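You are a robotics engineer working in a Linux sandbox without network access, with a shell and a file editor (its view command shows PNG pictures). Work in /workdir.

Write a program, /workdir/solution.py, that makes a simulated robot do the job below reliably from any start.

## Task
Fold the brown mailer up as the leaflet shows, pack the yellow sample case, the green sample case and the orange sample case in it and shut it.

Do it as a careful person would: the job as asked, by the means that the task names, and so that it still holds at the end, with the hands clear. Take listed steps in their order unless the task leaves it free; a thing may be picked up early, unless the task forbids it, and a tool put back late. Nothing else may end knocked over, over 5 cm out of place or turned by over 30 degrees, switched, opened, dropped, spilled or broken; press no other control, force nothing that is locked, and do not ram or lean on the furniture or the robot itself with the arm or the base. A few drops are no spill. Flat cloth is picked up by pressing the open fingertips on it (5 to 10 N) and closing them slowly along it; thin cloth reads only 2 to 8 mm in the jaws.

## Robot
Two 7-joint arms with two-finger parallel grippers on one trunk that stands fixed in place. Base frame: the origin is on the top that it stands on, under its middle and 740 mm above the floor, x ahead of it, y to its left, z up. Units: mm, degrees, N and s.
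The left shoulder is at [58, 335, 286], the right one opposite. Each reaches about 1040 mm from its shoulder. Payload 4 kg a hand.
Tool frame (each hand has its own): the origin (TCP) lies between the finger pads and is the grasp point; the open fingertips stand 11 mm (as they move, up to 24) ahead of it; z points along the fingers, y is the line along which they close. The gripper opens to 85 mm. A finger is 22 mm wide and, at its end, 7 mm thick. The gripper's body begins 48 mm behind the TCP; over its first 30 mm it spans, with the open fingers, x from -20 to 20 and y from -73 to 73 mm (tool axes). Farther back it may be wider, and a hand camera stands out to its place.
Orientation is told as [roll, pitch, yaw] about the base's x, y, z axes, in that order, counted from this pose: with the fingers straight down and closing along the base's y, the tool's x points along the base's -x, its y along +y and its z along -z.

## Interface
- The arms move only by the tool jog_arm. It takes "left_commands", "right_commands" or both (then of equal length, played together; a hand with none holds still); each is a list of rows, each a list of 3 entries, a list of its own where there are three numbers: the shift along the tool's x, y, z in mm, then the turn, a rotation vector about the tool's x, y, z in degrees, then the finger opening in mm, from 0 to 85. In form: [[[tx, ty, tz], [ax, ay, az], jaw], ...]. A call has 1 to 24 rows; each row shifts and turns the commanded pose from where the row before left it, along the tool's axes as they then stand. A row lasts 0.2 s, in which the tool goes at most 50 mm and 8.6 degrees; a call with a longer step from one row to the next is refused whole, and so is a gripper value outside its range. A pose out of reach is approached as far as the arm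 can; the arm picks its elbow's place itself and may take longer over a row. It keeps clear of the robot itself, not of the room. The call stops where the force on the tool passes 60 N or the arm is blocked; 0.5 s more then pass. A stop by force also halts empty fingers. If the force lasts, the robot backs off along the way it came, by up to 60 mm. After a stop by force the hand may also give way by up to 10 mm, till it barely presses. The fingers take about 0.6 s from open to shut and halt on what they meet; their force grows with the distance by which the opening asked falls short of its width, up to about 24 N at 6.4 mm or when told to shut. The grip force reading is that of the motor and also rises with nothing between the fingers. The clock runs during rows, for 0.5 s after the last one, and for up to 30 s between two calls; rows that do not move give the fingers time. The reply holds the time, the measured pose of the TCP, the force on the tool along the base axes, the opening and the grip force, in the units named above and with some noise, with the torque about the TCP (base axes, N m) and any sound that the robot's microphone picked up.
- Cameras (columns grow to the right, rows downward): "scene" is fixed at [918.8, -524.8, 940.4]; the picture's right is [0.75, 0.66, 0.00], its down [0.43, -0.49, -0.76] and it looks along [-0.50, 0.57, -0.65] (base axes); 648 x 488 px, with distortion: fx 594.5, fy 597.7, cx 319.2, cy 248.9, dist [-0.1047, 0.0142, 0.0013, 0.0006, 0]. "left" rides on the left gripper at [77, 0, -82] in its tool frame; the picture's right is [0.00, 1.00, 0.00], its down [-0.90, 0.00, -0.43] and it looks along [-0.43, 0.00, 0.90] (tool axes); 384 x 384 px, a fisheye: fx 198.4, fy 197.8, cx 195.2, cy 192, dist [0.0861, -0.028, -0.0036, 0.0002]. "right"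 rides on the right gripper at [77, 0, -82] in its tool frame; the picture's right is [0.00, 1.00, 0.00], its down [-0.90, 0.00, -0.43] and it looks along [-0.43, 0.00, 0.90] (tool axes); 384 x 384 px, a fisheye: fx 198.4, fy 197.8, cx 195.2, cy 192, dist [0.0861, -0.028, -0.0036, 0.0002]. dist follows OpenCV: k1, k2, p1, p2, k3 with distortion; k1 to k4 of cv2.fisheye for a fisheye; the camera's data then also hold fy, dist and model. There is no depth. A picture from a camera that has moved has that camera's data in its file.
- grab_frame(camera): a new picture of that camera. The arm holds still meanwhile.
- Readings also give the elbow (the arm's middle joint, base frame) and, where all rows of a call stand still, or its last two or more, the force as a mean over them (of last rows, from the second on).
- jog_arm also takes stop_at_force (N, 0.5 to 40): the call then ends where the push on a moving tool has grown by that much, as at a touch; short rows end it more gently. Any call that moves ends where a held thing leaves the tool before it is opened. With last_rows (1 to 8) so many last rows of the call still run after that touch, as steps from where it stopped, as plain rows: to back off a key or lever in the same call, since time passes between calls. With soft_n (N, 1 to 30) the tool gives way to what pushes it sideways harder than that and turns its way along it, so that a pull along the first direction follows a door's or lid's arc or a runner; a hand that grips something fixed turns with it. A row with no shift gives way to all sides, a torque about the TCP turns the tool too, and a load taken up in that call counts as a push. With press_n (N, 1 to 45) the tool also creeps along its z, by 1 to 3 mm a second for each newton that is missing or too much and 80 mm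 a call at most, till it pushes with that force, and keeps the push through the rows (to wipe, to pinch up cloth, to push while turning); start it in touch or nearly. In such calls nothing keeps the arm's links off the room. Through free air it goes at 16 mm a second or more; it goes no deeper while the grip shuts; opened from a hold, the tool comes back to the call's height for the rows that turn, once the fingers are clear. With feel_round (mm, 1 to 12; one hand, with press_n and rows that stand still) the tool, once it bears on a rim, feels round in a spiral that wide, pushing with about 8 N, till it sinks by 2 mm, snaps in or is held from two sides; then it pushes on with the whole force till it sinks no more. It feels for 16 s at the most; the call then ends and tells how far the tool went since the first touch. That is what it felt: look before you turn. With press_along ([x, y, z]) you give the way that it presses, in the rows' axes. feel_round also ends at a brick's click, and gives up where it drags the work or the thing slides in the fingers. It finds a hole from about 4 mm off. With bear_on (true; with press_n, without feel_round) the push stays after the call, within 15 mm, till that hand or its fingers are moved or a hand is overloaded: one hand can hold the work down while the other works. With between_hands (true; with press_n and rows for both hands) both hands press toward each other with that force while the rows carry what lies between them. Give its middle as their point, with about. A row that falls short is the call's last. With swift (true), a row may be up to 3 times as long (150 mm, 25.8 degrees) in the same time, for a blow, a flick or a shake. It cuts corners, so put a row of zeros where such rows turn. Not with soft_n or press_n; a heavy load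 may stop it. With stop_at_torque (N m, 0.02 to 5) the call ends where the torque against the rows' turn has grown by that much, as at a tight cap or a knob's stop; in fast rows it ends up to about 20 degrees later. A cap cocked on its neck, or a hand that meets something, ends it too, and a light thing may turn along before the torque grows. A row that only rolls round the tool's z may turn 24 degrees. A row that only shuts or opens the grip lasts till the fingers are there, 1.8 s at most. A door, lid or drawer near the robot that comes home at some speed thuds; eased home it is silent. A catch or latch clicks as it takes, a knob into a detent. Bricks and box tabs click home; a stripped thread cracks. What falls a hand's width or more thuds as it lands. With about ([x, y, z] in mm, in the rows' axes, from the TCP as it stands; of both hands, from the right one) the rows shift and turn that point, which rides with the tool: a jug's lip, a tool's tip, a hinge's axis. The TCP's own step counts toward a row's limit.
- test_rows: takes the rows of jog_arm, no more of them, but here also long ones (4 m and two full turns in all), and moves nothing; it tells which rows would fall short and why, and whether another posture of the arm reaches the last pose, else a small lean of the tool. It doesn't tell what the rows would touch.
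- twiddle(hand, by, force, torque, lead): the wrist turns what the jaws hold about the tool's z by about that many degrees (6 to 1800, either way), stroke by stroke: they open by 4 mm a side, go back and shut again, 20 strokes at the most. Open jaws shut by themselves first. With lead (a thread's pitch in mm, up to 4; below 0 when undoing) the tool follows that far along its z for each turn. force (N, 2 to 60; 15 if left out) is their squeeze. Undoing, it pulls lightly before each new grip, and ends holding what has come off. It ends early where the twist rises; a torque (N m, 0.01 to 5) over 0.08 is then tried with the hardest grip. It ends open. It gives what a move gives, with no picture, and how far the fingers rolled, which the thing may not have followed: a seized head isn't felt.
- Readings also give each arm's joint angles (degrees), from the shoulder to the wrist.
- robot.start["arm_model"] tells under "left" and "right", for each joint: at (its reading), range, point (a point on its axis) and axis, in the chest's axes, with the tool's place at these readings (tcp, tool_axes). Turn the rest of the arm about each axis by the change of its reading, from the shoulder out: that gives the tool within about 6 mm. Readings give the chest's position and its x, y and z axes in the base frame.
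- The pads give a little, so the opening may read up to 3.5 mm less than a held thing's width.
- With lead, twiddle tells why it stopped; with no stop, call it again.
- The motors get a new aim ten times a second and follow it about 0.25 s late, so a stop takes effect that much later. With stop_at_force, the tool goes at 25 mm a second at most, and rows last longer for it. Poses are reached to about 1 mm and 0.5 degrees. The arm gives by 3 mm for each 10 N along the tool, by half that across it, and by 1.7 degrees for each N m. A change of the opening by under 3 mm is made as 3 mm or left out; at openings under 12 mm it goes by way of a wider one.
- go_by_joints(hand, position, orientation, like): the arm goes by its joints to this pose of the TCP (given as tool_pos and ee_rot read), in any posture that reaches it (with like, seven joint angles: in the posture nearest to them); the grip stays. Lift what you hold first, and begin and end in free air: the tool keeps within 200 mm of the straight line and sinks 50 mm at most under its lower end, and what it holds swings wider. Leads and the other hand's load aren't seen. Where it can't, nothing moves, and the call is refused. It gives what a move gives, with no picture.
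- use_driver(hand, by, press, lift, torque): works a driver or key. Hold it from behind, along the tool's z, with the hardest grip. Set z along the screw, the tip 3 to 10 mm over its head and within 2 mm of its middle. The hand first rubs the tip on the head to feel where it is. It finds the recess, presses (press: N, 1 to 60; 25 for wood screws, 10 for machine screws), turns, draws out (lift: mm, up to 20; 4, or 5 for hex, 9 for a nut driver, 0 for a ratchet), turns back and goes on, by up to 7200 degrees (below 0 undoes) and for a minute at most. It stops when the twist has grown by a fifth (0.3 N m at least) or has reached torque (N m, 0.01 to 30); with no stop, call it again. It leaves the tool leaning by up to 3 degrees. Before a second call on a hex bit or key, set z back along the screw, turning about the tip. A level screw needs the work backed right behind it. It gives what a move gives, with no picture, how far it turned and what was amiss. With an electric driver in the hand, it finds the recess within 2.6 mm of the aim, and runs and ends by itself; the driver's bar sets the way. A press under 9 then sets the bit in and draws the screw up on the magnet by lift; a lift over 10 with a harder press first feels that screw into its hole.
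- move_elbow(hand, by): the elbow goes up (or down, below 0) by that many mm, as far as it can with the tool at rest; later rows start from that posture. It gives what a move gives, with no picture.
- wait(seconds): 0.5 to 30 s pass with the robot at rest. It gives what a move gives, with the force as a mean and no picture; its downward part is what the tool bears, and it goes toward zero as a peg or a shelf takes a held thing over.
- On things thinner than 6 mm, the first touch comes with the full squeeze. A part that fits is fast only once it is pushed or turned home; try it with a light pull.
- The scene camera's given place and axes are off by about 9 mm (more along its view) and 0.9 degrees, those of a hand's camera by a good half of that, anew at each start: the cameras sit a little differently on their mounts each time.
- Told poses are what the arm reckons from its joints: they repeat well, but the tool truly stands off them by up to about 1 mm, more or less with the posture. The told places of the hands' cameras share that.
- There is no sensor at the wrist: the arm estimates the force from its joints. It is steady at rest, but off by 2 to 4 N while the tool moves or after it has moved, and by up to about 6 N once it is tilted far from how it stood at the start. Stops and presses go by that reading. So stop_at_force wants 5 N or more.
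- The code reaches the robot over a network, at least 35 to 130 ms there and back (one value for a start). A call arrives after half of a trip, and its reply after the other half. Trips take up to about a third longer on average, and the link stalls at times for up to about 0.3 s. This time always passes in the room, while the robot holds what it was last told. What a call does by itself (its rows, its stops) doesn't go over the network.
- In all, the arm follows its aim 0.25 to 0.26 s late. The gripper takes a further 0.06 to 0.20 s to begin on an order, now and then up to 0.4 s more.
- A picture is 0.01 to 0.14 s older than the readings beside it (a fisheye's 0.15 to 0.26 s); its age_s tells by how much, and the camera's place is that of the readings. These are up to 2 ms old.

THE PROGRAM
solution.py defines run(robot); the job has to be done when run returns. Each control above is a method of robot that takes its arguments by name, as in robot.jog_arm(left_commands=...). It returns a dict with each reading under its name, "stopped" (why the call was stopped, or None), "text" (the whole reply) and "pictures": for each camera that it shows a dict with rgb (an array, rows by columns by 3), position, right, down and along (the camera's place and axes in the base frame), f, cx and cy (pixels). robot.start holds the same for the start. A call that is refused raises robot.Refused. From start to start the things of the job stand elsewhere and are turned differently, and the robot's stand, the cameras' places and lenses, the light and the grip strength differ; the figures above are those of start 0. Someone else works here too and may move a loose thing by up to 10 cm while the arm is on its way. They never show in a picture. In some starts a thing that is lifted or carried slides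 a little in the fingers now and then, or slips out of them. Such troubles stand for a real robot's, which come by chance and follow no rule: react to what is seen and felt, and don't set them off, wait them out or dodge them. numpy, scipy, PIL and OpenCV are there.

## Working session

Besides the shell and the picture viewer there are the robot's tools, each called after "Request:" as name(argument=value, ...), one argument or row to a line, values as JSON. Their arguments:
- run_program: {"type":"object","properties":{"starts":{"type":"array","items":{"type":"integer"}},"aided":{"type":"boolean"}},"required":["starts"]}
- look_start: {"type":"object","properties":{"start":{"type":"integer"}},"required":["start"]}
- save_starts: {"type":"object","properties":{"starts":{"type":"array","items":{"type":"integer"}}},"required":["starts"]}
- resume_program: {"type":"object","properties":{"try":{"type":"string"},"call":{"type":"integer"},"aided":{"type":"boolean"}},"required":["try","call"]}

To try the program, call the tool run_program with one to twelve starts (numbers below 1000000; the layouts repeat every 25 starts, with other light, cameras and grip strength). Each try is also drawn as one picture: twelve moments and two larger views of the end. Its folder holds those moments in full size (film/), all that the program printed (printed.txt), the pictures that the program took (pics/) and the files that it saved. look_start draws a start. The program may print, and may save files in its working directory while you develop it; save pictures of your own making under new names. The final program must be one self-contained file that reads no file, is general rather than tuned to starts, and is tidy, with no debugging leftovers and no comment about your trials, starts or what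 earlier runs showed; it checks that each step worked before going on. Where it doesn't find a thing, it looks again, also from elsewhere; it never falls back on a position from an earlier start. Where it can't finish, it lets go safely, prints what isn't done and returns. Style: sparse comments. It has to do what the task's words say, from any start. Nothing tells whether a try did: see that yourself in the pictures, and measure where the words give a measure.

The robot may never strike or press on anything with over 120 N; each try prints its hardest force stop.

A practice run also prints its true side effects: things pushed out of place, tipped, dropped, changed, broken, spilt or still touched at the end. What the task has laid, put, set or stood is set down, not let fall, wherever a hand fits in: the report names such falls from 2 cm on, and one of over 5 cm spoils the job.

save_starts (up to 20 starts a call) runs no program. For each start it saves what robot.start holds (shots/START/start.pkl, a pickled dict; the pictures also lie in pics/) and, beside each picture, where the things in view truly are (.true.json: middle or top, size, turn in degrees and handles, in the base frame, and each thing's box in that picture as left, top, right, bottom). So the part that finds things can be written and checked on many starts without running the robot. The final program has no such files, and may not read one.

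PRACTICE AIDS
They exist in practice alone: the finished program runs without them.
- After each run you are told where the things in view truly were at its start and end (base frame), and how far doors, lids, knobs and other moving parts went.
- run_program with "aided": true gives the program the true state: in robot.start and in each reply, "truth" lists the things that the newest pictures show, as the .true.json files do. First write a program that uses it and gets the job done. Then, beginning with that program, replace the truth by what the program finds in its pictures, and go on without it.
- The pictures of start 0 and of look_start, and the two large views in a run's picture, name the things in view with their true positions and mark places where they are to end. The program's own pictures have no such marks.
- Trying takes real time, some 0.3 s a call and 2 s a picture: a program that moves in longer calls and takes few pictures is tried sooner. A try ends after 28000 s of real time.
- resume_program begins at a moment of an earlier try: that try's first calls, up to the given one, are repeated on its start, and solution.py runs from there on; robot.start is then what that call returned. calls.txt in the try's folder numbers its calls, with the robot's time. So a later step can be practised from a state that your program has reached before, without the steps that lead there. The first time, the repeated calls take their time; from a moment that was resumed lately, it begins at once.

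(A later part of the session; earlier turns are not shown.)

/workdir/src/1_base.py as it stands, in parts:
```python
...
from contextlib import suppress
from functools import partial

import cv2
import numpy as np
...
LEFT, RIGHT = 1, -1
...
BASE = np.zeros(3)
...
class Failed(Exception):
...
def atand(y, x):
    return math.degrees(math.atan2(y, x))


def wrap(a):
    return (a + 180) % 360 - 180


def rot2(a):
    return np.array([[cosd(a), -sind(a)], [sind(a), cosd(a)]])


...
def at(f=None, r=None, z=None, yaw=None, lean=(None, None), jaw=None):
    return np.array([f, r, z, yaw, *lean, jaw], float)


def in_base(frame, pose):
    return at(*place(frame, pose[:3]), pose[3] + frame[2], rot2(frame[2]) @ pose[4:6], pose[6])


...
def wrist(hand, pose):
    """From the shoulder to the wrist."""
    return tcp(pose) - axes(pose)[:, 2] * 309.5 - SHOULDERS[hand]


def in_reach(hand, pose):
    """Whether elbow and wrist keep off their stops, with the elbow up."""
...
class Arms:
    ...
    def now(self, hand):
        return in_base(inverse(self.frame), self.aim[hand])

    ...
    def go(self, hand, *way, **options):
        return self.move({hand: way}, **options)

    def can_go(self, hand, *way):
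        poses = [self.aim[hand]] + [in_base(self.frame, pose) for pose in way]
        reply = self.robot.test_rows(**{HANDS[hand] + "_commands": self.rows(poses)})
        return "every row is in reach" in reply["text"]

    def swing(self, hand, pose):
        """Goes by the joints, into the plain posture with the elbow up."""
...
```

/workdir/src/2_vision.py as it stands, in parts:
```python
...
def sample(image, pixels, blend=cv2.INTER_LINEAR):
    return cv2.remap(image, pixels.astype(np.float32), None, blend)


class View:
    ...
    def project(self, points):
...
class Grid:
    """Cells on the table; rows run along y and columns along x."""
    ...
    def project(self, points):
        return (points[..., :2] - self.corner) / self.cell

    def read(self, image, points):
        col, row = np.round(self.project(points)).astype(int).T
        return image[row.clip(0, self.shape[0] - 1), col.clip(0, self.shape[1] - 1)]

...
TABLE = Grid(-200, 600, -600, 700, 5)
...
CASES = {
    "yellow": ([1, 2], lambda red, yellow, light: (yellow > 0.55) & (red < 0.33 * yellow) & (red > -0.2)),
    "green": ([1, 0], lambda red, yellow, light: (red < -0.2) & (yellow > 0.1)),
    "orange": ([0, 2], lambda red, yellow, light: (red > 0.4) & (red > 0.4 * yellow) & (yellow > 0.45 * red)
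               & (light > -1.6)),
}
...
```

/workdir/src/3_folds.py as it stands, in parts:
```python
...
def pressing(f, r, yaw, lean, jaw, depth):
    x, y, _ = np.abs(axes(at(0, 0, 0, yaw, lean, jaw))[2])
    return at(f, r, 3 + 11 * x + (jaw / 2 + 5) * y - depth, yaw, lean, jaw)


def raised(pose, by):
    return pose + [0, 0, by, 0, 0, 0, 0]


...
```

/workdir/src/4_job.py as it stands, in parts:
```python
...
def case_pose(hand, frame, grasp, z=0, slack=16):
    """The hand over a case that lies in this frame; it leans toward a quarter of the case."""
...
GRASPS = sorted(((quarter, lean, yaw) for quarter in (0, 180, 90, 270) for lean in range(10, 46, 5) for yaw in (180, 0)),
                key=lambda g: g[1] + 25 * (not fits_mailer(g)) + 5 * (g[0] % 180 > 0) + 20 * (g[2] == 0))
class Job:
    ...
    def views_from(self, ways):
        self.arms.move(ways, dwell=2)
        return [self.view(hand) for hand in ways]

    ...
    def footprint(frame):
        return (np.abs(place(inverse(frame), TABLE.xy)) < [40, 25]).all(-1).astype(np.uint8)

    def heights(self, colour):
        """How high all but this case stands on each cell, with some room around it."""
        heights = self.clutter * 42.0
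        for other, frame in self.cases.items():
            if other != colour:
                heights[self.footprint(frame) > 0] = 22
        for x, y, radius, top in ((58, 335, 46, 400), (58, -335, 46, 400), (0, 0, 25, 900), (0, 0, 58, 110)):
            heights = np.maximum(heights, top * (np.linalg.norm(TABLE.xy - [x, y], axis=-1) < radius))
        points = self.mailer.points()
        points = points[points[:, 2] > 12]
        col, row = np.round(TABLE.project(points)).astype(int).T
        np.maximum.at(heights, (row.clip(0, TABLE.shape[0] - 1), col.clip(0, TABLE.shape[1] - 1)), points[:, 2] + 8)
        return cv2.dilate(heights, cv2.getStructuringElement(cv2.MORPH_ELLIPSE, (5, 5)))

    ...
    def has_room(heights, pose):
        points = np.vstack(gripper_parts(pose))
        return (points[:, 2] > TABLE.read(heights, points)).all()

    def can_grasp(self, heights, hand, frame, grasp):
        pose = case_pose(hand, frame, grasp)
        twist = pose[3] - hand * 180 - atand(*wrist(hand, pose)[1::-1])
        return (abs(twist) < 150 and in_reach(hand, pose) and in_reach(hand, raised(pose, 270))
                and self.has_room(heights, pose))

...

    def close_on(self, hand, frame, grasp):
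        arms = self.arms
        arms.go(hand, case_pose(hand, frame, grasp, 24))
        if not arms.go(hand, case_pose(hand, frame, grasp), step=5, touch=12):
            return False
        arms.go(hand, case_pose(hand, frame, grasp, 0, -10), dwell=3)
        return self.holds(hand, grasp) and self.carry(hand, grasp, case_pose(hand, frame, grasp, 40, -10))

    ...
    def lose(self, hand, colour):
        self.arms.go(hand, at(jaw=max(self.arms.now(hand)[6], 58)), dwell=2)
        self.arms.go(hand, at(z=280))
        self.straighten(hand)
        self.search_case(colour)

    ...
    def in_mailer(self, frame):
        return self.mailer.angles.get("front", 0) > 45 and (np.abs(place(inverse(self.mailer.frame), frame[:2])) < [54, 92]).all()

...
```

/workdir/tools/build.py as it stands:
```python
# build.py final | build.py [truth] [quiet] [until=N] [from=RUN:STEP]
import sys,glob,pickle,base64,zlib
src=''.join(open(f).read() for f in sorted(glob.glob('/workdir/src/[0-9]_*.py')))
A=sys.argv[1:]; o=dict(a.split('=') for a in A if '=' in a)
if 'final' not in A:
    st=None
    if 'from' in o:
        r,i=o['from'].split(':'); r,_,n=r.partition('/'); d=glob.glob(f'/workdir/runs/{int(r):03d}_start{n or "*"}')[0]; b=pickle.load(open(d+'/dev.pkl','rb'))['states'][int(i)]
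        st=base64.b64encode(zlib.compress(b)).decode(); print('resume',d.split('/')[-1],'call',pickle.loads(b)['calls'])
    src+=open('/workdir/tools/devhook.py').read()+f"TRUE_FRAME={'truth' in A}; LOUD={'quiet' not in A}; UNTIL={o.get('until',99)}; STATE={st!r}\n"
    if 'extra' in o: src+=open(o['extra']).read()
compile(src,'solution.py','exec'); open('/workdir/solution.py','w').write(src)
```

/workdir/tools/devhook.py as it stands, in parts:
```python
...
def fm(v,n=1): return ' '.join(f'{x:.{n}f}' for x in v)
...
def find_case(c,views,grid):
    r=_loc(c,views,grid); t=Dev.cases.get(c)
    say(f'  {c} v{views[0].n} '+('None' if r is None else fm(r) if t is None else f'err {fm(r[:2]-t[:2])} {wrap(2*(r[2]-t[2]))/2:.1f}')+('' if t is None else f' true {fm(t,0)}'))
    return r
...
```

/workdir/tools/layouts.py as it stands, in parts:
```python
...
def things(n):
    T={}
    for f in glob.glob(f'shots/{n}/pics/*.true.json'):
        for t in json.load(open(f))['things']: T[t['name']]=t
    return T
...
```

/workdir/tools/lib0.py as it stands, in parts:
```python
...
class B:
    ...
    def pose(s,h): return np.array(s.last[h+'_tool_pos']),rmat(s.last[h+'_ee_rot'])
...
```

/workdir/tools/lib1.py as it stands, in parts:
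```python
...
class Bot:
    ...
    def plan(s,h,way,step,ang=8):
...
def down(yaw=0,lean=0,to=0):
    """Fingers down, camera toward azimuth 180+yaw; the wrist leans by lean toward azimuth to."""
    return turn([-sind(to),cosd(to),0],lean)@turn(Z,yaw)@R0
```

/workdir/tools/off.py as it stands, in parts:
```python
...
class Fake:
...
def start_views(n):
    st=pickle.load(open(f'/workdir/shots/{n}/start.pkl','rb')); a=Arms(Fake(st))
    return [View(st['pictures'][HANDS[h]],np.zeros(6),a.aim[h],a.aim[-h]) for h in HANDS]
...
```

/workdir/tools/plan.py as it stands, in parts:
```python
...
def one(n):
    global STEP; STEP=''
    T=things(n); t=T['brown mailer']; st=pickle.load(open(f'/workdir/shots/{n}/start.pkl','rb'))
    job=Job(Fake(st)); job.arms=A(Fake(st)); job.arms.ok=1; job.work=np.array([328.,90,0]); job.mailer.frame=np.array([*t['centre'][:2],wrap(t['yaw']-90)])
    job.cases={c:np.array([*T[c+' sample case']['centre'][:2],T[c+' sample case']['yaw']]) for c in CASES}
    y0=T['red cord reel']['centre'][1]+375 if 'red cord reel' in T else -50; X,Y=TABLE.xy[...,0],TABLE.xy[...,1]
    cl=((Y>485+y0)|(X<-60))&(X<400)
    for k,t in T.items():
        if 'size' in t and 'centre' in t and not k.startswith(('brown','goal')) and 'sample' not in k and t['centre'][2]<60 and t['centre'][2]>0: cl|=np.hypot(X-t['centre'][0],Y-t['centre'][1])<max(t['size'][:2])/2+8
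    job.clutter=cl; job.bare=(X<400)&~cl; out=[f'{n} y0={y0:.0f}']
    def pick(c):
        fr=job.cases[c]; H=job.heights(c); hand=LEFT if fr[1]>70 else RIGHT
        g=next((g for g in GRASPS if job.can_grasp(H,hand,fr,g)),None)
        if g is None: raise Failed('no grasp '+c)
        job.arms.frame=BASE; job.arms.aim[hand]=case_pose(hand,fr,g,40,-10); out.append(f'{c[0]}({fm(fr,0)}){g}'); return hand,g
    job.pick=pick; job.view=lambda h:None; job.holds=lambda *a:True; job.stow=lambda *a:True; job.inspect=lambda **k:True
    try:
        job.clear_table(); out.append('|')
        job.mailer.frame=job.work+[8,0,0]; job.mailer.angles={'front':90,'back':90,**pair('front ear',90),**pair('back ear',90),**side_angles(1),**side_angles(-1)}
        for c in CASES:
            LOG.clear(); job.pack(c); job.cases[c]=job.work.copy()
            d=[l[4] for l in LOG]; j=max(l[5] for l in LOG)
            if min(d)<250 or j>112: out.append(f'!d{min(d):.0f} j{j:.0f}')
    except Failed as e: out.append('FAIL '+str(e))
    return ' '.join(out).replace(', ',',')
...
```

```bash
cd /workdir; cat > /tmp/b.py <<'E'
exec(open('/workdir/tools/off.py').read())
E={}
for n in range(25):
    if n==21: continue
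    v=start_views(n)[0]
    ys=np.arange(380,700,2.); P=np.stack(np.meshgrid(ys,np.arange(330,390,4.)),-1)[...,::-1]; P=np.dstack([P,np.zeros(P.shape[:2])])
    t=np.median(sample(v.tint.astype(np.float32),v.project(P)),0); g=np.linalg.norm((t[4:]-t[:-4])*[1,1,.3],axis=1)
    T=things(n); E[n]=int(ys[g.argmax()+2]); print(n,E[n],T.get('red cord reel',{}).get('centre'),end=' | ')
json.dump(E,open('/workdir/tools/edges.json','w')); print()
exec(open('/workdir/tools/dry.py').read().split("if __name__")[0])
for n,c in ((8,'green'),(14,'yellow'),(23,'green'),(15,'green')):
    T=things(n); job=Job(Fake(st)); job.cases={c:np.array([*T[c+' sample case']['centre'][:2],T[c+' sample case']['yaw']]) for c in CASES}; job.clutter=np.zeros(TABLE.shape,bool); job.mailer.frame=np.array([328.,90,0])
    H=job.heights(c); fr=job.cases[c]; print(n,fr)
    for q in (0,90,180,270):
        o=[]
        for lean in range(10,56,5):
            p=case_pose(RIGHT,fr,(q,lean,180)); o.append(f"{np.linalg.norm(wrist(RIGHT,p)):.0f}{'' if job.has_room(H,p) else 'x'}{'' if in_reach(RIGHT,raised(p,270)) else 't'}")
        print('  ',wrap(fr[2]+q),' '.join(o))
E
python3 /tmp/b.py
```

```text
0 404 None | 1 534 [260.0, -325.0, 15.0] | 2 518 [260.0, -325.0, 15.0] | 3 616 [260.0, -425.0, 15.0] | 4 524 None | 5 646 [260.0, -425.0, 15.0] | 6 522 [260.0, -325.0, 15.0] | 7 474 None | 8 524 None | 9 524 None | 10 522 None | 11 516 None | 12 622 [260.0, -375.0, 15.0] | 13 592 [260.0, -425.0, 15.0] | 14 522 None | 15 576 None | 16 418 None | 17 518 None | 18 578 [260.0, -425.0, 15.0] | 19 572 [260.0, -425.0, 15.0] | 20 524 [260.0, -325.0, 15.0] | 22 592 None | 23 524 None | 24 678 None | 
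8 [  -5. -197. -110.]
   -110.0 126 116 111 111 118 129x 144x 161x 180x 200xt
   -20.0 125 115 111 112 118x 129x 144x 161x 180x 200xt
   70.0 201 222 244x 265x 287x 308x 329x 349x 369x 388x
   160.0 198 219 240 261 282 303 323 343 363 382x
14 [  43. -202.  -82.]
   -82.0 88x 63x 39x 20x 26xt 47xt 72xt 97xt 123xt 148xt
   8.0 151x 161x 175x 190 207 225 243 262 281 299x
   98.0 196 220 245x 269x 292x 314x 336x 358x 378x 398x
   -172.0 148 158 170x 185x 201 219 237x 256x 274 293x
23 [  -2. -219. -167.]
   -167.0 161 176 192 210 229 248 267 287 306 325x
   -77.0 86x 63x 44x 35x 43x 61x 83xt 106xt 131xt 155xt
   13.0 136x 142x 151x 164x 178x 195x 213x 231x 250x 270x
   103.0 188 213 236 260x 283x 305x 326x 347x 368x 387x
15 [  17. -118.  -20.]
   -20.0 203x 196x 192x 192x 195x 202x 211 223 237 252x
   70.0 273x 295x 318x 340x 362x 383x 404x 424x 443x 462x
   160.0 258x 276x 294x 312x 331x 350x 368x 387x 405x 423x
   -110.0 179 159 142 128 118 114 117 125t 138t 155xt
```

```bash
cd /workdir; python3 - <<'E'
def rep(a,b,cnt=1):
    global s
    assert s.count(a)>=1,a
    s=s.replace(a,b) if cnt==0 else s.replace(a,b,cnt)
def between(a,b,new):
    global s
    i=s.index(a); j=s.index(b,i) if b else len(s); s=s[:i]+new+s[j:]
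p='src/4_job.py'; s=open(p).read()
rep('''        points = self.mailer.points()
        points = points[points''','''        heights[TABLE.xy[..., 0] < -75] = 900
        points = self.mailer.points()
        points = points[points''')
between('    def can_grasp(','    def close_on','''    def can_work(self, heights, hand, pose):
        twist = pose[3] - hand * 180 - atand(*wrist(hand, pose)[1::-1])
        return (abs(twist) < 150 and in_reach(hand, pose) and in_reach(hand, raised(pose, 270))
                and self.has_room(heights, pose))

    def can_grasp(self, heights, hand, frame, grasp):
        return self.can_work(heights, hand, case_pose(hand, frame, grasp))

    def approach(self, hand, pose):
        """Brings the hand high over this pose, and the other out of its way; False if it can't go on down."""
        arms = self.arms
        arms.frame = BASE
        arms.go(-hand, at(z=280), at(380, 90 - hand * 240, 280))
        arms.go(hand, at(z=max(280, arms.now(hand)[2])))
        try:
            arms.swing(hand, raised(pose, 270))
        except self.robot.Refused:
            return False
        return arms.can_go(hand, raised(pose, 100), pose)

    def look_at(self, colour, hand, pose):
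        """Finds the case from above this pose; tells whether it lies where it was thought to."""
        x, y, turn = before = self.cases[colour]
        seen = find_case(colour, self.views_from({hand: [raised(pose, 100)]}), Grid(x - 170, x + 170, y - 170, y + 170, 2))
        if seen is None:
            self.lose(hand, colour)
            return False
        self.cases[colour] = np.array([*seen[:2], turn + wrap(2 * (seen[2] - turn)) / 2])
        return np.abs(self.cases[colour] - before).max() < 12

    def pick(self, colour):
        """Lifts the case a little; gives the hand and the grasp."""
        barred = []
        for _ in range(10):
            frame, heights = self.cases[colour], self.heights(colour)
            if self.in_mailer(frame):
                raise Failed(f"the {colour} case fell into the mailer")
            hand = LEFT if frame[1] > self.work[1] - 20 else RIGHT
            grasp = next((g for g in GRASPS if g not in barred and self.can_grasp(heights, hand, frame, g)), None)
            if grasp is None:
                self.draw_out(colour, hand)
                barred = []
            elif not self.approach(hand, case_pose(hand, frame, grasp)):
                barred.append(grasp)
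            elif self.look_at(colour, hand, case_pose(hand, frame, grasp)):
                if self.close_on(hand, self.cases[colour], grasp):
                    return hand, grasp
                self.lose(hand, colour)
        raise Failed(f"the {colour} case could not be picked up")

    def draw_out(self, colour, hand):
        """Draws a case that can't be grasped toward the open table, with a fingertip on its top."""
        arms, start, heights = self.arms, self.cases[colour], self.heights(colour)
        for way, lean, toward in product((20, 0, 45, -20, 70), range(10, 46, 5), (20, 0, 40, -20, 60, -40)):
            shift = np.array([*rot2(-hand * way) @ [70, 0], 0])
            first, last = (in_base([*spot[:2], -hand * toward], raised(pressing(-8, 0, hand * 180, (lean, 0), 0, 3), 14))
                           for spot in (start, start + shift))
            free = (self.bare & (heights == 0))[self.footprint(start + shift) > 0].all()
            if free and self.can_work(heights, hand, first) and self.can_work(heights, hand, last) and self.approach(hand, first):
                if self.look_at(colour, hand, first):
                    arms.go(hand, raised(first, 12))
                    arms.go(hand, first, step=3, dwell=1)
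                    arms.go(hand, last, step=7, dwell=1)
                    arms.go(hand, raised(last, 20), step=10)
                    self.cases[colour] = start + shift
                    self.look_at(colour, hand, last)
                return
        raise Failed(f"there is no room to take the {colour} case")

''')
open(p,'w').write(s)
p='src/1_base.py'; s=open(p).read()
rep('from functools import partial\n','from functools import partial\nfrom itertools import product\n')
open(p,'w').write(s)
p='tools/plan.py'; s=open(p).read()
between("    y0=T[","    for k,t in T.items():","""    y0=485 if n==7 else 520; X,Y=TABLE.xy[...,0],TABLE.xy[...,1]
    cl=((Y>y0)|(X<-90))&(X<400)
    for x,y in ((260,-325),(150,-330),(230,-425),(110,-420)): cl|=np.hypot(X-x,Y-y+(0 if n in(1,2,6,20,0,4,8,9,10,11,14,17,23) else 50 if n in (7,12,16,22,24) else 100))<(36 if x!=150 else 16)
""")
between("    def pick(c):","job.view=lambda","""    def close(h,fr,g): job.arms.aim[h]=case_pose(h,fr,g,40,-10); out.append(f'({fm(fr,0)}){g}'); return True
    def look(c,h,p): out.append(c[0]); return True
    job.close_on=close; job.look_at=look; """)
open(p,'w').write(s)
E
time python3 tools/plan.py
```

```text
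0 y0=520 y (159 -75 76)(0,10,180) o (317 378 -11)(0,10,180) | y (175 -150 76)(0,10,180) g (65 -137 -60)(90,20,180) g (100 -120 -90)(180,10,180) o (340 405 -11)(0,10,180)
1 y0=520 | y (228 -212 -42)(0,25,180) g (39 -207 -167)(180,45,180) g (115 -165 -107)(180,15,180) o (286 411 166)(180,10,180)
2 y0=520 | y (156 -222 -132)(180,25,180) g (56 -155 -75)(90,30,180) g (115 -150 -75)(180,15,180) o (220 407 52)(0,20,180)
3 y0=520 | y (246 -316 -110)(180,25,180) g (94 -225 -66)(90,35,180) g (175 -195 -126)(180,15,180) o (174 334 27)(0,30,180)
4 y0=520 | y (248 -192 -116)(180,10,180) g (138 -145 48)(0,10,180) o (218 409 -126)(180,20,180)
5 y0=520 | y (300 -273 -11)(0,10,180) g (68 -224 120)(270,40,180) g (145 -180 60)(0,15,180) o (155 286 87)(180,40,180) o (175 180 87)(180,15,180)
6 y0=520 | y (303 -204 -20)(0,10,180) g (92 -230 34)(0,35,180) g (145 -180 64)(0,15,180) o (193 459 65)(0,15,180)
7 y0=485 | y (79 -123 1)(0,25,180) g (149 -209 148)(270,20,180) g (190 -195 88)(0,15,180) o (297 413 151)(180,10,180)
8 y0=520 | y (275 -212 -83)(180,10,180) g g g (61 -173 -110)(180,20,180) o (265 447 -80)(180,10,180)
9 y0=520 y (270 -182 123)(0,10,180) | y (280 -210 93)(0,10,180) g (109 -219 -23)(90,30,180) g (175 -195 37)(0,15,180) o (198 424 -14)(0,25,180)
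10 y0=520 y (220 -147 41)(0,10,180) | y (220 -180 41)(0,10,180) g (67 -172 -61)(90,30,180) g (100 -150 -91)(180,15,180) o (240 465 148)(180,15,180)
11 y0=520 | y (263 -202 -118)(180,10,180) g (76 -169 -139)(180,25,180) o (252 428 8)(0,10,180)
12 y0=520 | y (246 -252 54)(0,15,180) g (23 -168 -62)(90,35,180) g (100 -150 -92)(180,15,180) o (179 393 128)(270,25,180) o (235 390 38)(0,15,180)
13 y0=520 o (326 311 -48)(0,10,180) | y (323 -291 141)(180,10,180) g (181 -290 -118)(180,30,180) o (340 390 -48)(0,10,180)
14 y0=520 g (335 -124 111)(0,10,180) | y y y (109 -178 -82)(180,20,180) g (340 -210 111)(0,10,180) o (221 451 124)(180,35,180) o (235 450 154)(180,15,180)
15 y0=520 o (240 292 -107)(90,15,180) | y (282 -253 -178)(180,10,180) g g g (83 -94 -20)(0,35,180) g (100 -90 10)(0,10,180) o (295 390 -107)(180,10,180)
16 y0=520 | y (255 -215 -144)(180,10,180) g (106 -217 77)(0,30,180) o (209 365 147)(180,25,180)
17 y0=520 | y (155 -253 94)(0,35,180) y (205 -225 64)(0,15,180) g (54 -159 21)(0,30,180) o (205 449 -3)(90,20,180) o (220 435 -3)(0,15,180)
18 y0=520 o (326 329 -90)(0,10,180) | y (319 -342 -31)(0,10,180) g (45 -206 39)(0,35,180) g (115 -165 69)(0,15,180) o (340 390 -90)(0,10,180)
19 y0=520 | y (180 -294 15)(0,25,180) g (68 -193 -164)(180,35,180) g (115 -165 -104)(180,15,180) o (191 365 26)(0,25,180)
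20 y0=520 o (236 372 131)(180,25,180) | y (148 -203 30)(0,20,180) g (255 -175 -49)(0,10,180) o (250 405 131)(180,20,180)
22 y0=520 | y (207 -273 -35)(0,30,180) g (118 -183 -175)(180,30,180) o (173 348 93)(270,30,180) o (235 375 33)(0,15,180)
23 y0=520 | y (236 -192 -99)(180,10,180) g g g (64 -195 -167)(180,40,180) g (115 -165 -107)(180,15,180) o (187 450 -70)(180,30,180)
24 y0=520 o (325 333 -153)(180,10,180) | y (226 -257 -42)(0,25,180) g (101 -221 -89)(180,30,180) o (340 390 -153)(180,10,180)
real	0m38.160s
user	1m12.524s
sys	0m1.057s
```

```bash
cd /workdir; python3 tools/build.py quiet
```

```text
(no output)
```

Request:
run_program(
  starts=[25,39,40,33,49,26],
  aided=true,
)

```text
start 25: the program ran to its end; ended at 827 s after 392 calls; force stops 0; side effects: none; picture: runs/048_start25/film.png
truly, at the start (base frame, mm): brown mailer middle [194.0, 156.0, 2.0], turned 113.0 degrees; yellow sample case middle [159.0, -75.0, 9.0], turned 76.0 degrees; brown mailer inside top [191.0, 154.0, 3.0], turned 113.0 degrees; green sample case middle [65.0, -137.0, 9.0], turned -60.0 degrees; orange sample case middle [317.0, 378.0, 9.0], turned -11.0 degrees; brown mailer left front ear middle [318.0, 79.0, 2.0], turned to -0.0 degrees (shut 90.0, open 0.0); brown mailer left inner wall middle [271.0, -28.0, 2.0], turned to -0.0 degrees (shut 90.0, open 0.0); brown mailer left wall top middle [258.0, 4.0, 2.0], turned to -0.0 degrees (shut 90.0, open 0.0); brown mailer left outer wall middle [245.0, 36.0, 2.0], turned to 0.0 degrees (shut 90.0, open 0.0); brown mailer front wall middle [273.0, 189.0, 2.0], turned to 0.0 degrees (shut 90.0, open 0.0); brown mailer left back ear middle [163.0, 14.0, 2.0], turned to 0.0 degrees (shut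 90.0, open 0.0); brown mailer back wall middle [115.0, 123.0, 2.0], turned to 0.0 degrees (shut 90.0, open 0.0); brown mailer left lid wing middle [81.0, -11.0, 2.0], turned to 0.0 degrees (shut 90.0, open 0.0); brown mailer right front ear middle [226.0, 298.0, 2.0], turned to -0.0 degrees (shut 90.0, open 0.0); brown mailer right outer wall middle [144.0, 276.0, 2.0], turned to -0.0 degrees (shut 90.0, open 0.0); brown mailer lid middle [38.0, 90.0, 2.0], turned to 0.0 degrees (shut 90.0, open 0.0)
truly, at the end (base frame, mm): brown mailer left wall top middle [339.0, -5.0, 65.0], turned to 83.7 degrees (shut 90.0, open 0.0); brown mailer right wall top middle [336.0, 185.0, 65.0], turned to 82.1 degrees (shut 90.0, open 0.0); brown mailer left lid wing middle [339.0, 3.0, 40.0], turned to 89.0 degrees (shut 90.0, open 0.0); brown mailer left outer wall middle [339.0, -9.0, 33.0], turned to 89.6 degrees (shut 90.0, open 0.0); brown mailer right lid wing middle [335.0, 177.0, 40.0], turned to 90.5 degrees (shut 90.0, open 0.0); brown mailer right outer wall middle [336.0, 188.0, 33.0], turned to 89.6 degrees (shut 90.0, open 0.0); brown mailer left inner wall middle [339.0, -1.0, 34.0], turned to 95.6 degrees (shut 90.0, open 0.0); brown mailer right inner wall middle [336.0, 181.0, 35.0], turned to 97.2 degrees (shut 90.0, open 0.0); brown mailer lid middle [337.0, 90.0, 63.0], turned to 90.4 degrees (shut 90.0, open 0.0); brown mailer back wall middle [284.0, 89.0, 33.0], turned to 91.2 degrees (shut 90.0, open 0.0); red cord reel middle [260.0, -325.0, 15.0], turned 90.0 degrees; brown mailer tuck flap middle [389.0, 91.0, 34.0], turned to 89.2 degrees (shut 90.0, open 0.0); brown mailer front wall middle [392.0, 91.0, 33.0], turned to 89.2 degrees (shut 90.0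, open 0.0); rod knob middle [150.0, -330.0, 11.0], turned -90.0 degrees; blue cord reel middle [230.0, -425.0, 15.0], turned 90.0 degrees; yellow cord reel middle [110.0, -420.0, 15.0], turned 90.0 degrees
truly, parts that move: brown mailer left front ear turns from 90 (shut) to 0 (open) degrees: -0 at the start, -14.1 to 156.8 on the way, 89.5 at the end; brown mailer left inner wall turns from 90 (shut) to 0 (open) degrees: -0 at the start, -0 to 109 on the way, 95.6 at the end; brown mailer left wall top turns from 90 (shut) to 0 (open) degrees: -0 at the start, -0.4 to 98.8 on the way, 83.7 at the end; brown mailer left outer wall turns from 90 (shut) to 0 (open) degrees: 0 at the start, 0 to 90.4 on the way, 89.6 at the end; brown mailer front wall turns from 90 (shut) to 0 (open) degrees: 0 at the start, 0 to 141.7 on the way, 89.2 at the end; brown mailer left back ear turns from 90 (shut) to 0 (open) degrees: 0 at the start, -69.5 to 156.6 on the way, 89.5 at the end; brown mailer back wall turns from 90 (shut) to 0 (open) degrees: 0 at the start, -0.1 to 160 on the way, 91.2 at the end; brown mailer left lid wing turns from 90 (shut) to 0 (open) degrees: 0 at the start, 0 to 159.2 on the way, 89 at the end
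DONE

start 39: the program ran to its end; ended at 880 s after 400 calls; force stops 0; side effects: none; picture: runs/048_start39/film.png
truly, at the start (base frame, mm): brown mailer middle [248.0, 141.0, 2.0], turned 62.0 degrees; yellow sample case middle [43.0, -202.0, 9.0], turned -82.0 degrees; brown mailer inside top [244.0, 143.0, 3.0], turned 62.0 degrees; green sample case middle [335.0, -124.0, 9.0], turned 111.0 degrees; orange sample case middle [221.0, 452.0, 9.0], turned 124.0 degrees; brown mailer left front ear middle [266.0, -4.0, 2.0], turned to -0.0 degrees (shut 90.0, open 0.0); brown mailer front wall middle [323.0, 101.0, 2.0], turned to 0.0 degrees (shut 90.0, open 0.0); brown mailer left outer wall middle [187.0, 26.0, 2.0], turned to -0.0 degrees (shut 90.0, open 0.0); brown mailer left wall top middle [170.0, -5.0, 2.0], turned to 0.0 degrees (shut 90.0, open 0.0); brown mailer right inner wall middle [341.0, 317.0, 2.0], turned to 0.0 degrees (shut 90.0, open 0.0); brown mailer right front ear middle [377.0, 206.0, 2.0], turned to -0.0 degrees (shut 90.0, open 0.0); brown mailer left inner wall middle [154.0, -35.0, 2.0], turned to 0.0 degrees (shut 90.0, open 0.0); brown mailer right wall top middle [325.0, 286.0, 2.0], turned to 0.0 degrees (shut 90.0, open 0.0); brown mailer left back ear middle [118.0, 75.0, 2.0], turned to 0.0 degrees (shut 90.0, open 0.0); brown mailer right outer wall middle [308.0, 256.0, 2.0], turned to -0.0 degrees (shut 90.0, open 0.0); brown mailer back wall middle [172.0, 181.0, 2.0], turned to -0.0 degrees (shut 90.0, open 0.0)
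truly, at the end (base frame, mm): brown mailer left wall top middle [342.0, -8.0, 65.0], turned to 81.2 degrees (shut 90.0, open 0.0); brown mailer right wall top middle [352.0, 183.0, 65.0], turned to 87.1 degrees (shut 90.0, open 0.0); brown mailer right outer wall middle [352.0, 186.0, 33.0], turned to 89.6 degrees (shut 90.0, open 0.0); brown mailer left outer wall middle [342.0, -11.0, 33.0], turned to 89.6 degrees (shut 90.0, open 0.0); brown mailer right lid wing middle [350.0, 174.0, 39.0], turned to 91.0 degrees (shut 90.0, open 0.0); brown mailer left lid wing middle [342.0, 1.0, 39.0], turned to 91.4 degrees (shut 90.0, open 0.0); brown mailer left inner wall middle [343.0, -4.0, 35.0], turned to 98.0 degrees (shut 90.0, open 0.0); brown mailer right inner wall middle [351.0, 179.0, 34.0], turned to 92.2 degrees (shut 90.0, open 0.0); brown mailer lid middle [347.0, 88.0, 62.0], turned to 91.2 degrees (shut 90.0, open 0.0); brown mailer back wall middle [294.0, 90.0, 33.0], turned to 91.2 degrees (shut 90.0, open 0.0); red cord reel middle [260.0, -325.0, 15.0], turned 90.0 degrees; brown mailer front wall middle [401.0, 85.0, 33.0], turned to 89.2 degrees (shut 90.0, open 0.0); rod knob middle [150.0, -330.0, 11.0], turned -90.0 degrees; blue cord reel middle [230.0, -425.0, 15.0], turned 90.0 degrees; yellow cord reel middle [110.0, -420.0, 15.0], turned 90.0 degrees
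truly, parts that move: brown mailer left front ear turns from 90 (shut) to 0 (open) degrees: -0 at the start, -13.4 to 160.2 on the way, 89.5 at the end; brown mailer front wall turns from 90 (shut) to 0 (open) degrees: 0 at the start, 0 to 141.4 on the way, 89.2 at the end; brown mailer left outer wall turns from 90 (shut) to 0 (open) degrees: -0 at the start, -0 to 90.4 on the way, 89.6 at the end; brown mailer left wall top turns from 90 (shut) to 0 (open) degrees: 0 at the start, -0.4 to 98.7 on the way, 81.2 at the end; brown mailer right inner wall turns from 90 (shut) to 0 (open) degrees: 0 at the start, 0 to 109.4 on the way, 92.2 at the end; brown mailer right front ear turns from 90 (shut) to 0 (open) degrees: -0 at the start, -13.4 to 158.5 on the way, 89.5 at the end; brown mailer left inner wall turns from 90 (shut) to 0 (open) degrees: 0 at the start, 0 to 109.2 on the way, 98 at the end; brown mailer right wall top turns from 90 (shut) to 0 (open) degrees: 0 at the start, 0 to 98.8 on the way, 87.1 at the end
  ! fold the back wall call 95: Failed('an arm fell short of its aim')
DONE

start 40: the program ran to its end; ended at 119 s after 83 calls; force stops 0; side effects: none; picture: runs/048_start40/film.png
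truly, at the start (base frame, mm): brown mailer middle [222.0, 9.0, 2.0], turned 64.0 degrees; yellow sample case middle [282.0, -252.0, 9.0], turned -178.0 degrees; brown mailer inside top [218.0, 11.0, 3.0], turned 64.0 degrees; green sample case middle [17.0, -118.0, 9.0], turned -20.0 degrees; orange sample case middle [240.0, 292.0, 9.0], turned -107.0 degrees; brown mailer right inner wall middle [309.0, 188.0, 2.0], turned to 0.0 degrees (shut 90.0, open 0.0); brown mailer right front ear middle [349.0, 79.0, 2.0], turned to -0.0 degrees (shut 90.0, open 0.0); brown mailer right wall top middle [294.0, 157.0, 2.0], turned to 0.0 degrees (shut 90.0, open 0.0); brown mailer right outer wall middle [279.0, 126.0, 2.0], turned to -0.0 degrees (shut 90.0, open 0.0); red cord reel middle [260.0, -425.0, 15.0], turned 90.0 degrees; brown mailer right back ear middle [198.0, 153.0, 2.0], turned to 0.0 degrees (shut 90.0, open 0.0); brown mailer front wall middle [298.0, -28.0, 2.0], turned to 0.0 degrees (shut 90.0, open 0.0); brown mailer left front ear middle [245.0, -134.0, 2.0], turned to -0.0 degrees (shut 90.0, open 0.0); blue cord reel middle [230.0, -525.0, 15.0], turned 90.0 degrees
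truly, at the end (base frame, mm): brown mailer middle [222.0, 9.0, 2.0], turned 64.0 degrees; yellow sample case middle [282.0, -252.0, 9.0], turned -178.0 degrees; brown mailer inside top [218.0, 11.0, 3.0], turned 64.0 degrees; green sample case middle [17.0, -118.0, 9.0], turned -20.0 degrees; orange sample case middle [187.0, 417.0, 9.0], turned -88.0 degrees; brown mailer right inner wall middle [309.0, 188.0, 2.0], turned to 0.0 degrees (shut 90.0, open 0.0); brown mailer right lid wing middle [117.0, 183.0, 2.0], turned to 0.0 degrees (shut 90.0, open 0.0); brown mailer right back ear middle [198.0, 153.0, 2.0], turned to 0.0 degrees (shut 90.0, open 0.0); brown mailer right wall top middle [294.0, 157.0, 2.0], turned to 0.0 degrees (shut 90.0, open 0.0); brown mailer right outer wall middle [279.0, 126.0, 2.0], turned to -0.0 degrees (shut 90.0, open 0.0); brown mailer left front ear middle [245.0, -134.0, 2.0], turned to -0.0 degrees (shut 90.0, open 0.0); brown mailer front wall middle [298.0, -28.0, 2.0], turned to 0.0 degrees (shut 90.0, open 0.0); brown mailer left outer wall middle [165.0, -108.0, 2.0], turned to -0.0 degrees (shut 90.0, open 0.0); brown mailer lid middle [69.0, 83.0, 2.0], turned to -0.0 degrees (shut 90.0, open 0.0); brown mailer left wall top middle [149.0, -139.0, 2.0], turned to 0.0 degrees (shut 90.0, open 0.0); brown mailer right front ear middle [349.0, 79.0, 2.0], turned to -0.0 degrees (shut 90.0, open 0.0)
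truly, parts that move: brown mailer right inner wall turns from 90 (shut) to 0 (open) degrees: 0 at the start, 0 to 0 on the way, 0 at the end; brown mailer right front ear turns from 90 (shut) to 0 (open) degrees: -0 at the start, -0 to -0 on the way, -0 at the end; brown mailer right wall top turns from 90 (shut) to 0 (open) degrees: 0 at the start, 0 to 0 on the way, 0 at the end; brown mailer right outer wall turns from 90 (shut) to 0 (open) degrees: -0 at the start, -0 to -0 on the way, -0 at the end; brown mailer right back ear turns from 90 (shut) to 0 (open) degrees: 0 at the start, 0 to 0 on the way, 0 at the end; brown mailer front wall turns from 90 (shut) to 0 (open) degrees: 0 at the start, 0 to 0 on the way, 0 at the end; brown mailer left front ear turns from 90 (shut) to 0 (open) degrees: -0 at the start, -0 to -0 on the way, -0 at the end; brown mailer left outer wall turns from 90 (shut) to 0 (open) degrees: -0 at the start, -0 to -0 on the way, -0 at the end
  ! move cases out of the way call 48: Failed('an arm fell short of its aim')
  ! move cases out of the way call 81: Failed('there is no room to take the orange case')
END in move cases out of the way KeyError('left_finger_gap')

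start 33: the program ran to its end; ended at 771 s after 343 calls; force stops 0; side effects: none; picture: runs/048_start33/film.png
truly, at the start (base frame, mm): brown mailer middle [276.0, 107.0, 2.0], turned 94.0 degrees; yellow sample case middle [275.0, -212.0, 9.0], turned -83.0 degrees; brown mailer inside top [272.0, 106.0, 3.0], turned 94.0 degrees; green sample case middle [-5.0, -197.0, 9.0], turned -110.0 degrees; orange sample case middle [265.0, 447.0, 9.0], turned -80.0 degrees; brown mailer left front ear middle [367.0, -7.0, 2.0], turned to -0.0 degrees (shut 90.0, open 0.0); brown mailer left wall top middle [286.0, -58.0, 2.0], turned to 0.0 degrees (shut 90.0, open 0.0); brown mailer left outer wall middle [284.0, -23.0, 2.0], turned to -0.0 degrees (shut 90.0, open 0.0); brown mailer left inner wall middle [288.0, -92.0, 2.0], turned to 0.0 degrees (shut 90.0, open 0.0); brown mailer front wall middle [361.0, 112.0, 2.0], turned to 0.0 degrees (shut 90.0, open 0.0); brown mailer right front ear middle [352.0, 230.0, 2.0], turned to -0.0 degrees (shut 90.0, open 0.0); brown mailer left back ear middle [199.0, -17.0, 2.0], turned to 0.0 degrees (shut 90.0, open 0.0); brown mailer right inner wall middle [264.0, 305.0, 2.0], turned to 0.0 degrees (shut 90.0, open 0.0); brown mailer right wall top middle [266.0, 271.0, 2.0], turned to 0.0 degrees (shut 90.0, open 0.0); brown mailer right outer wall middle [268.0, 236.0, 2.0], turned to -0.0 degrees (shut 90.0, open 0.0); brown mailer back wall middle [190.0, 101.0, 2.0], turned to -0.0 degrees (shut 90.0, open 0.0)
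truly, at the end (base frame, mm): brown mailer left wall top middle [344.0, -4.0, 65.0], turned to 81.9 degrees (shut 90.0, open 0.0); brown mailer right wall top middle [338.0, 186.0, 65.0], turned to 85.0 degrees (shut 90.0, open 0.0); brown mailer left lid wing middle [343.0, 3.0, 39.0], turned to 89.2 degrees (shut 90.0, open 0.0); brown mailer left outer wall middle [344.0, -8.0, 33.0], turned to 89.6 degrees (shut 90.0, open 0.0); brown mailer right outer wall middle [338.0, 189.0, 33.0], turned to 89.6 degrees (shut 90.0, open 0.0); brown mailer right lid wing middle [338.0, 177.0, 39.0], turned to 91.0 degrees (shut 90.0, open 0.0); brown mailer left inner wall middle [344.0, -1.0, 35.0], turned to 97.4 degrees (shut 90.0, open 0.0); brown mailer right inner wall middle [338.0, 182.0, 34.0], turned to 94.3 degrees (shut 90.0, open 0.0); brown mailer lid middle [341.0, 91.0, 62.0], turned to 91.1 degrees (shut 90.0, open 0.0); red cord reel middle [260.0, -325.0, 15.0], turned 90.0 degrees; brown mailer front wall middle [396.0, 92.0, 33.0], turned to 89.2 degrees (shut 90.0, open 0.0); rod knob middle [150.0, -330.0, 11.0], turned -90.0 degrees; blue cord reel middle [230.0, -425.0, 15.0], turned 90.0 degrees; yellow cord reel middle [110.0, -420.0, 15.0], turned 90.0 degrees
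truly, parts that move: brown mailer left front ear turns from 90 (shut) to 0 (open) degrees: -0 at the start, -11.7 to 154.6 on the way, 89.5 at the end; brown mailer left wall top turns from 90 (shut) to 0 (open) degrees: 0 at the start, -0.4 to 98.8 on the way, 81.9 at the end; brown mailer left outer wall turns from 90 (shut) to 0 (open) degrees: -0 at the start, -0 to 90.4 on the way, 89.6 at the end; brown mailer left inner wall turns from 90 (shut) to 0 (open) degrees: 0 at the start, 0 to 108.7 on the way, 97.4 at the end; brown mailer front wall turns from 90 (shut) to 0 (open) degrees: 0 at the start, 0 to 140.6 on the way, 89.2 at the end; brown mailer right front ear turns from 90 (shut) to 0 (open) degrees: -0 at the start, -11.7 to 162.5 on the way, 89.5 at the end; brown mailer left back ear turns from 90 (shut) to 0 (open) degrees: 0 at the start, -69 to 158.6 on the way, 89.5 at the end; brown mailer right inner wall turns from 90 (shut) to 0 (open) degrees: 0 at the start, 0 to 108.7 on the way, 94.3 at the end
  ! bend the flap call 294: Refused('row 2 steps farther than a row can; nothing moved')
DONE

start 49: the program ran to its end; ended at 760 s after 339 calls; force stops 0; side effects: none; picture: runs/048_start49/film.png
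truly, at the start (base frame, mm): brown mailer middle [199.0, 82.0, 2.0], turned 124.0 degrees; yellow sample case middle [226.0, -257.0, 9.0], turned -42.0 degrees; brown mailer inside top [196.0, 80.0, 3.0], turned 124.0 degrees; green sample case middle [101.0, -221.0, 9.0], turned -89.0 degrees; orange sample case middle [325.0, 333.0, 9.0], turned -153.0 degrees; brown mailer left inner wall middle [309.0, -83.0, 2.0], turned to 0.0 degrees (shut 90.0, open 0.0); brown mailer left wall top middle [290.0, -55.0, 2.0], turned to 0.0 degrees (shut 90.0, open 0.0); brown mailer left outer wall middle [271.0, -26.0, 2.0], turned to -0.0 degrees (shut 90.0, open 0.0); brown mailer left front ear middle [335.0, 30.0, 2.0], turned to -0.0 degrees (shut 90.0, open 0.0); brown mailer front wall middle [270.0, 130.0, 2.0], turned to 0.0 degrees (shut 90.0, open 0.0); brown mailer right front ear middle [203.0, 228.0, 2.0], turned to -0.0 degrees (shut 90.0, open 0.0); brown mailer left back ear middle [195.0, -63.0, 2.0], turned to 0.0 degrees (shut 90.0, open 0.0); red cord reel middle [260.0, -375.0, 15.0], turned 90.0 degrees; brown mailer left lid wing middle [119.0, -103.0, 2.0], turned to 0.0 degrees (shut 90.0, open 0.0)
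truly, at the end (base frame, mm): brown mailer left wall top middle [345.0, -2.0, 65.0], turned to 82.0 degrees (shut 90.0, open 0.0); brown mailer right wall top middle [344.0, 188.0, 65.0], turned to 84.5 degrees (shut 90.0, open 0.0); brown mailer left outer wall middle [345.0, -5.0, 33.0], turned to 89.6 degrees (shut 90.0, open 0.0); brown mailer left lid wing middle [344.0, 7.0, 39.0], turned to 93.4 degrees (shut 90.0, open 0.0); brown mailer right lid wing middle [343.0, 180.0, 39.0], turned to 90.2 degrees (shut 90.0, open 0.0); brown mailer right outer wall middle [344.0, 192.0, 33.0], turned to 89.6 degrees (shut 90.0, open 0.0); brown mailer left inner wall middle [345.0, 2.0, 35.0], turned to 97.3 degrees (shut 90.0, open 0.0); brown mailer right inner wall middle [344.0, 184.0, 34.0], turned to 94.8 degrees (shut 90.0, open 0.0); brown mailer lid middle [344.0, 93.0, 63.0], turned to 90.9 degrees (shut 90.0, open 0.0); brown mailer back wall middle [291.0, 93.0, 33.0], turned to 91.2 degrees (shut 90.0, open 0.0); brown mailer front wall middle [399.0, 93.0, 33.0], turned to 89.2 degrees (shut 90.0, open 0.0); red cord reel middle [260.0, -375.0, 15.0], turned 90.0 degrees; rod knob middle [150.0, -380.0, 11.0], turned -90.0 degrees; blue cord reel middle [230.0, -475.0, 15.0], turned 90.0 degrees
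truly, parts that move: brown mailer left inner wall turns from 90 (shut) to 0 (open) degrees: 0 at the start, 0 to 109.2 on the way, 97.3 at the end; brown mailer left wall top turns from 90 (shut) to 0 (open) degrees: 0 at the start, -0.4 to 99.1 on the way, 82 at the end; brown mailer left outer wall turns from 90 (shut) to 0 (open) degrees: -0 at the start, -0 to 90.4 on the way, 89.6 at the end; brown mailer left front ear turns from 90 (shut) to 0 (open) degrees: -0 at the start, -12.8 to 155.7 on the way, 89.5 at the end; brown mailer front wall turns from 90 (shut) to 0 (open) degrees: 0 at the start, 0 to 141.1 on the way, 89.2 at the end; brown mailer right front ear turns from 90 (shut) to 0 (open) degrees: -0 at the start, -12.8 to 162.2 on the way, 89.5 at the end; brown mailer left back ear turns from 90 (shut) to 0 (open) degrees: 0 at the start, -70.8 to 154.5 on the way, 89.5 at the end; brown mailer left lid wing turns from 90 (shut) to 0 (open) degrees: 0 at the start, 0 to 162.6 on the way, 93.4 at the end
DONE

start 26: the program ran to its end; ended at 844 s after 394 calls; force stops 2, the hardest at 60 N; side effects: mailer lid is still touched; mailer flap is still touched; picture: runs/048_start26/film.png
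truly, at the start (base frame, mm): brown mailer middle [213.0, 90.0, 2.0], turned 123.0 degrees; yellow sample case middle [228.0, -212.0, 9.0], turned -42.0 degrees; brown mailer inside top [210.0, 88.0, 3.0], turned 123.0 degrees; green sample case middle [39.0, -207.0, 9.0], turned -167.0 degrees; orange sample case middle [286.0, 411.0, 9.0], turned 166.0 degrees; brown mailer left inner wall middle [321.0, -77.0, 2.0], turned to 0.0 degrees (shut 90.0, open 0.0); brown mailer left wall top middle [302.0, -48.0, 2.0], turned to 0.0 degrees (shut 90.0, open 0.0); brown mailer left front ear middle [348.0, 36.0, 2.0], turned to -0.0 degrees (shut 90.0, open 0.0); brown mailer left outer wall middle [284.0, -19.0, 2.0], turned to -0.0 degrees (shut 90.0, open 0.0); brown mailer left back ear middle [207.0, -55.0, 2.0], turned to 0.0 degrees (shut 90.0, open 0.0); brown mailer front wall middle [285.0, 136.0, 2.0], turned to 0.0 degrees (shut 90.0, open 0.0); brown mailer right front ear middle [220.0, 236.0, 2.0], turned to -0.0 degrees (shut 90.0, open 0.0); red cord reel middle [260.0, -325.0, 15.0], turned 90.0 degrees; brown mailer left lid wing middle [130.0, -94.0, 2.0], turned to 0.0 degrees (shut 90.0, open 0.0); brown mailer right outer wall middle [143.0, 200.0, 2.0], turned to -0.0 degrees (shut 90.0, open 0.0); brown mailer back wall middle [141.0, 44.0, 2.0], turned to -0.0 degrees (shut 90.0, open 0.0)
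truly, at the end (base frame, mm): brown mailer middle [336.0, 205.0, 173.0], turned 2.0 degrees; yellow sample case middle [402.0, 224.0, 176.0], turned -89.0 degrees; brown mailer inside top [336.0, 209.0, 172.0], turned 2.0 degrees; brown mailer tuck flap middle [332.0, 303.0, 317.0], turned to 75.8 degrees (shut 90.0, open 0.0); brown mailer lid middle [333.0, 303.0, 252.0], turned to 2.5 degrees (shut 90.0, open 0.0); brown mailer right lid wing middle [420.0, 285.0, 263.0], turned to 91.3 degrees (shut 90.0, open 0.0); brown mailer left lid wing middle [240.0, 280.0, 261.0], turned to 74.8 degrees (shut 90.0, open 0.0); brown mailer back wall middle [334.0, 267.0, 177.0], turned to 89.7 degrees (shut 90.0, open 0.0); brown mailer right wall top middle [430.0, 236.0, 230.0], turned to 88.6 degrees (shut 90.0, open 0.0); brown mailer left wall top middle [240.0, 230.0, 228.0], turned to 93.8 degrees (shut 90.0, open 0.0); brown mailer front wall middle [337.0, 171.0, 225.0], turned to 89.8 degrees (shut 90.0, open 0.0); brown mailer right inner wall middle [427.0, 222.0, 202.0], turned to 90.7 degrees (shut 90.0, open 0.0); brown mailer left inner wall middle [244.0, 216.0, 200.0], turned to 85.6 degrees (shut 90.0, open 0.0); brown mailer right outer wall middle [434.0, 222.0, 202.0], turned to 89.6 degrees (shut 90.0, open 0.0); brown mailer left outer wall middle [237.0, 216.0, 200.0], turned to 89.6 degrees (shut 90.0, open 0.0); red cord reel middle [260.0, -325.0, 15.0], turned 90.0 degrees
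truly, parts that move: brown mailer left inner wall turns from 90 (shut) to 0 (open) degrees: 0 at the start, 0 to 109.4 on the way, 85.6 at the end; brown mailer left wall top turns from 90 (shut) to 0 (open) degrees: 0 at the start, -0.4 to 98.4 on the way, 93.8 at the end; brown mailer left front ear turns from 90 (shut) to 0 (open) degrees: -0 at the start, -17.2 to 158.7 on the way, 89.5 at the end; brown mailer left outer wall turns from 90 (shut) to 0 (open) degrees: -0 at the start, -0 to 90.4 on the way, 89.6 at the end; brown mailer left back ear turns from 90 (shut) to 0 (open) degrees: 0 at the start, -69.9 to 155.5 on the way, 89.5 at the end; brown mailer front wall turns from 90 (shut) to 0 (open) degrees: 0 at the start, 0 to 142.7 on the way, 89.8 at the end; brown mailer right front ear turns from 90 (shut) to 0 (open) degrees: -0 at the start, -17.2 to 157.3 on the way, 89.5 at the end; brown mailer left lid wing turns from 90 (shut) to 0 (open) degrees: 0 at the start, 0 to 159.1 on the way, 74.8 at the end
  ! slide the blank to the table's edge call 27: Failed('stopped in row 4 (left hand): the force on the tool passed its limit at 60 N (the readings are from after the stop); the commanded pose is now 
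  ! slide the blank to the table's edge call 41: Failed('stopped in row 7 (left hand): the force on the tool passed its limit at 60 N (the readings are from after the stop); the commanded pose is now 
  ! bend the flap call 327: Refused('row 2 steps farther than a row can; nothing moved')
  ! bend the flap call 346: Refused('row 2 steps farther than a row can; nothing moved')
  ! tuck the flap in call 391: Failed('the mailer does not look as it should')
END in tuck the flap in KeyError('left_finger_gap')
```

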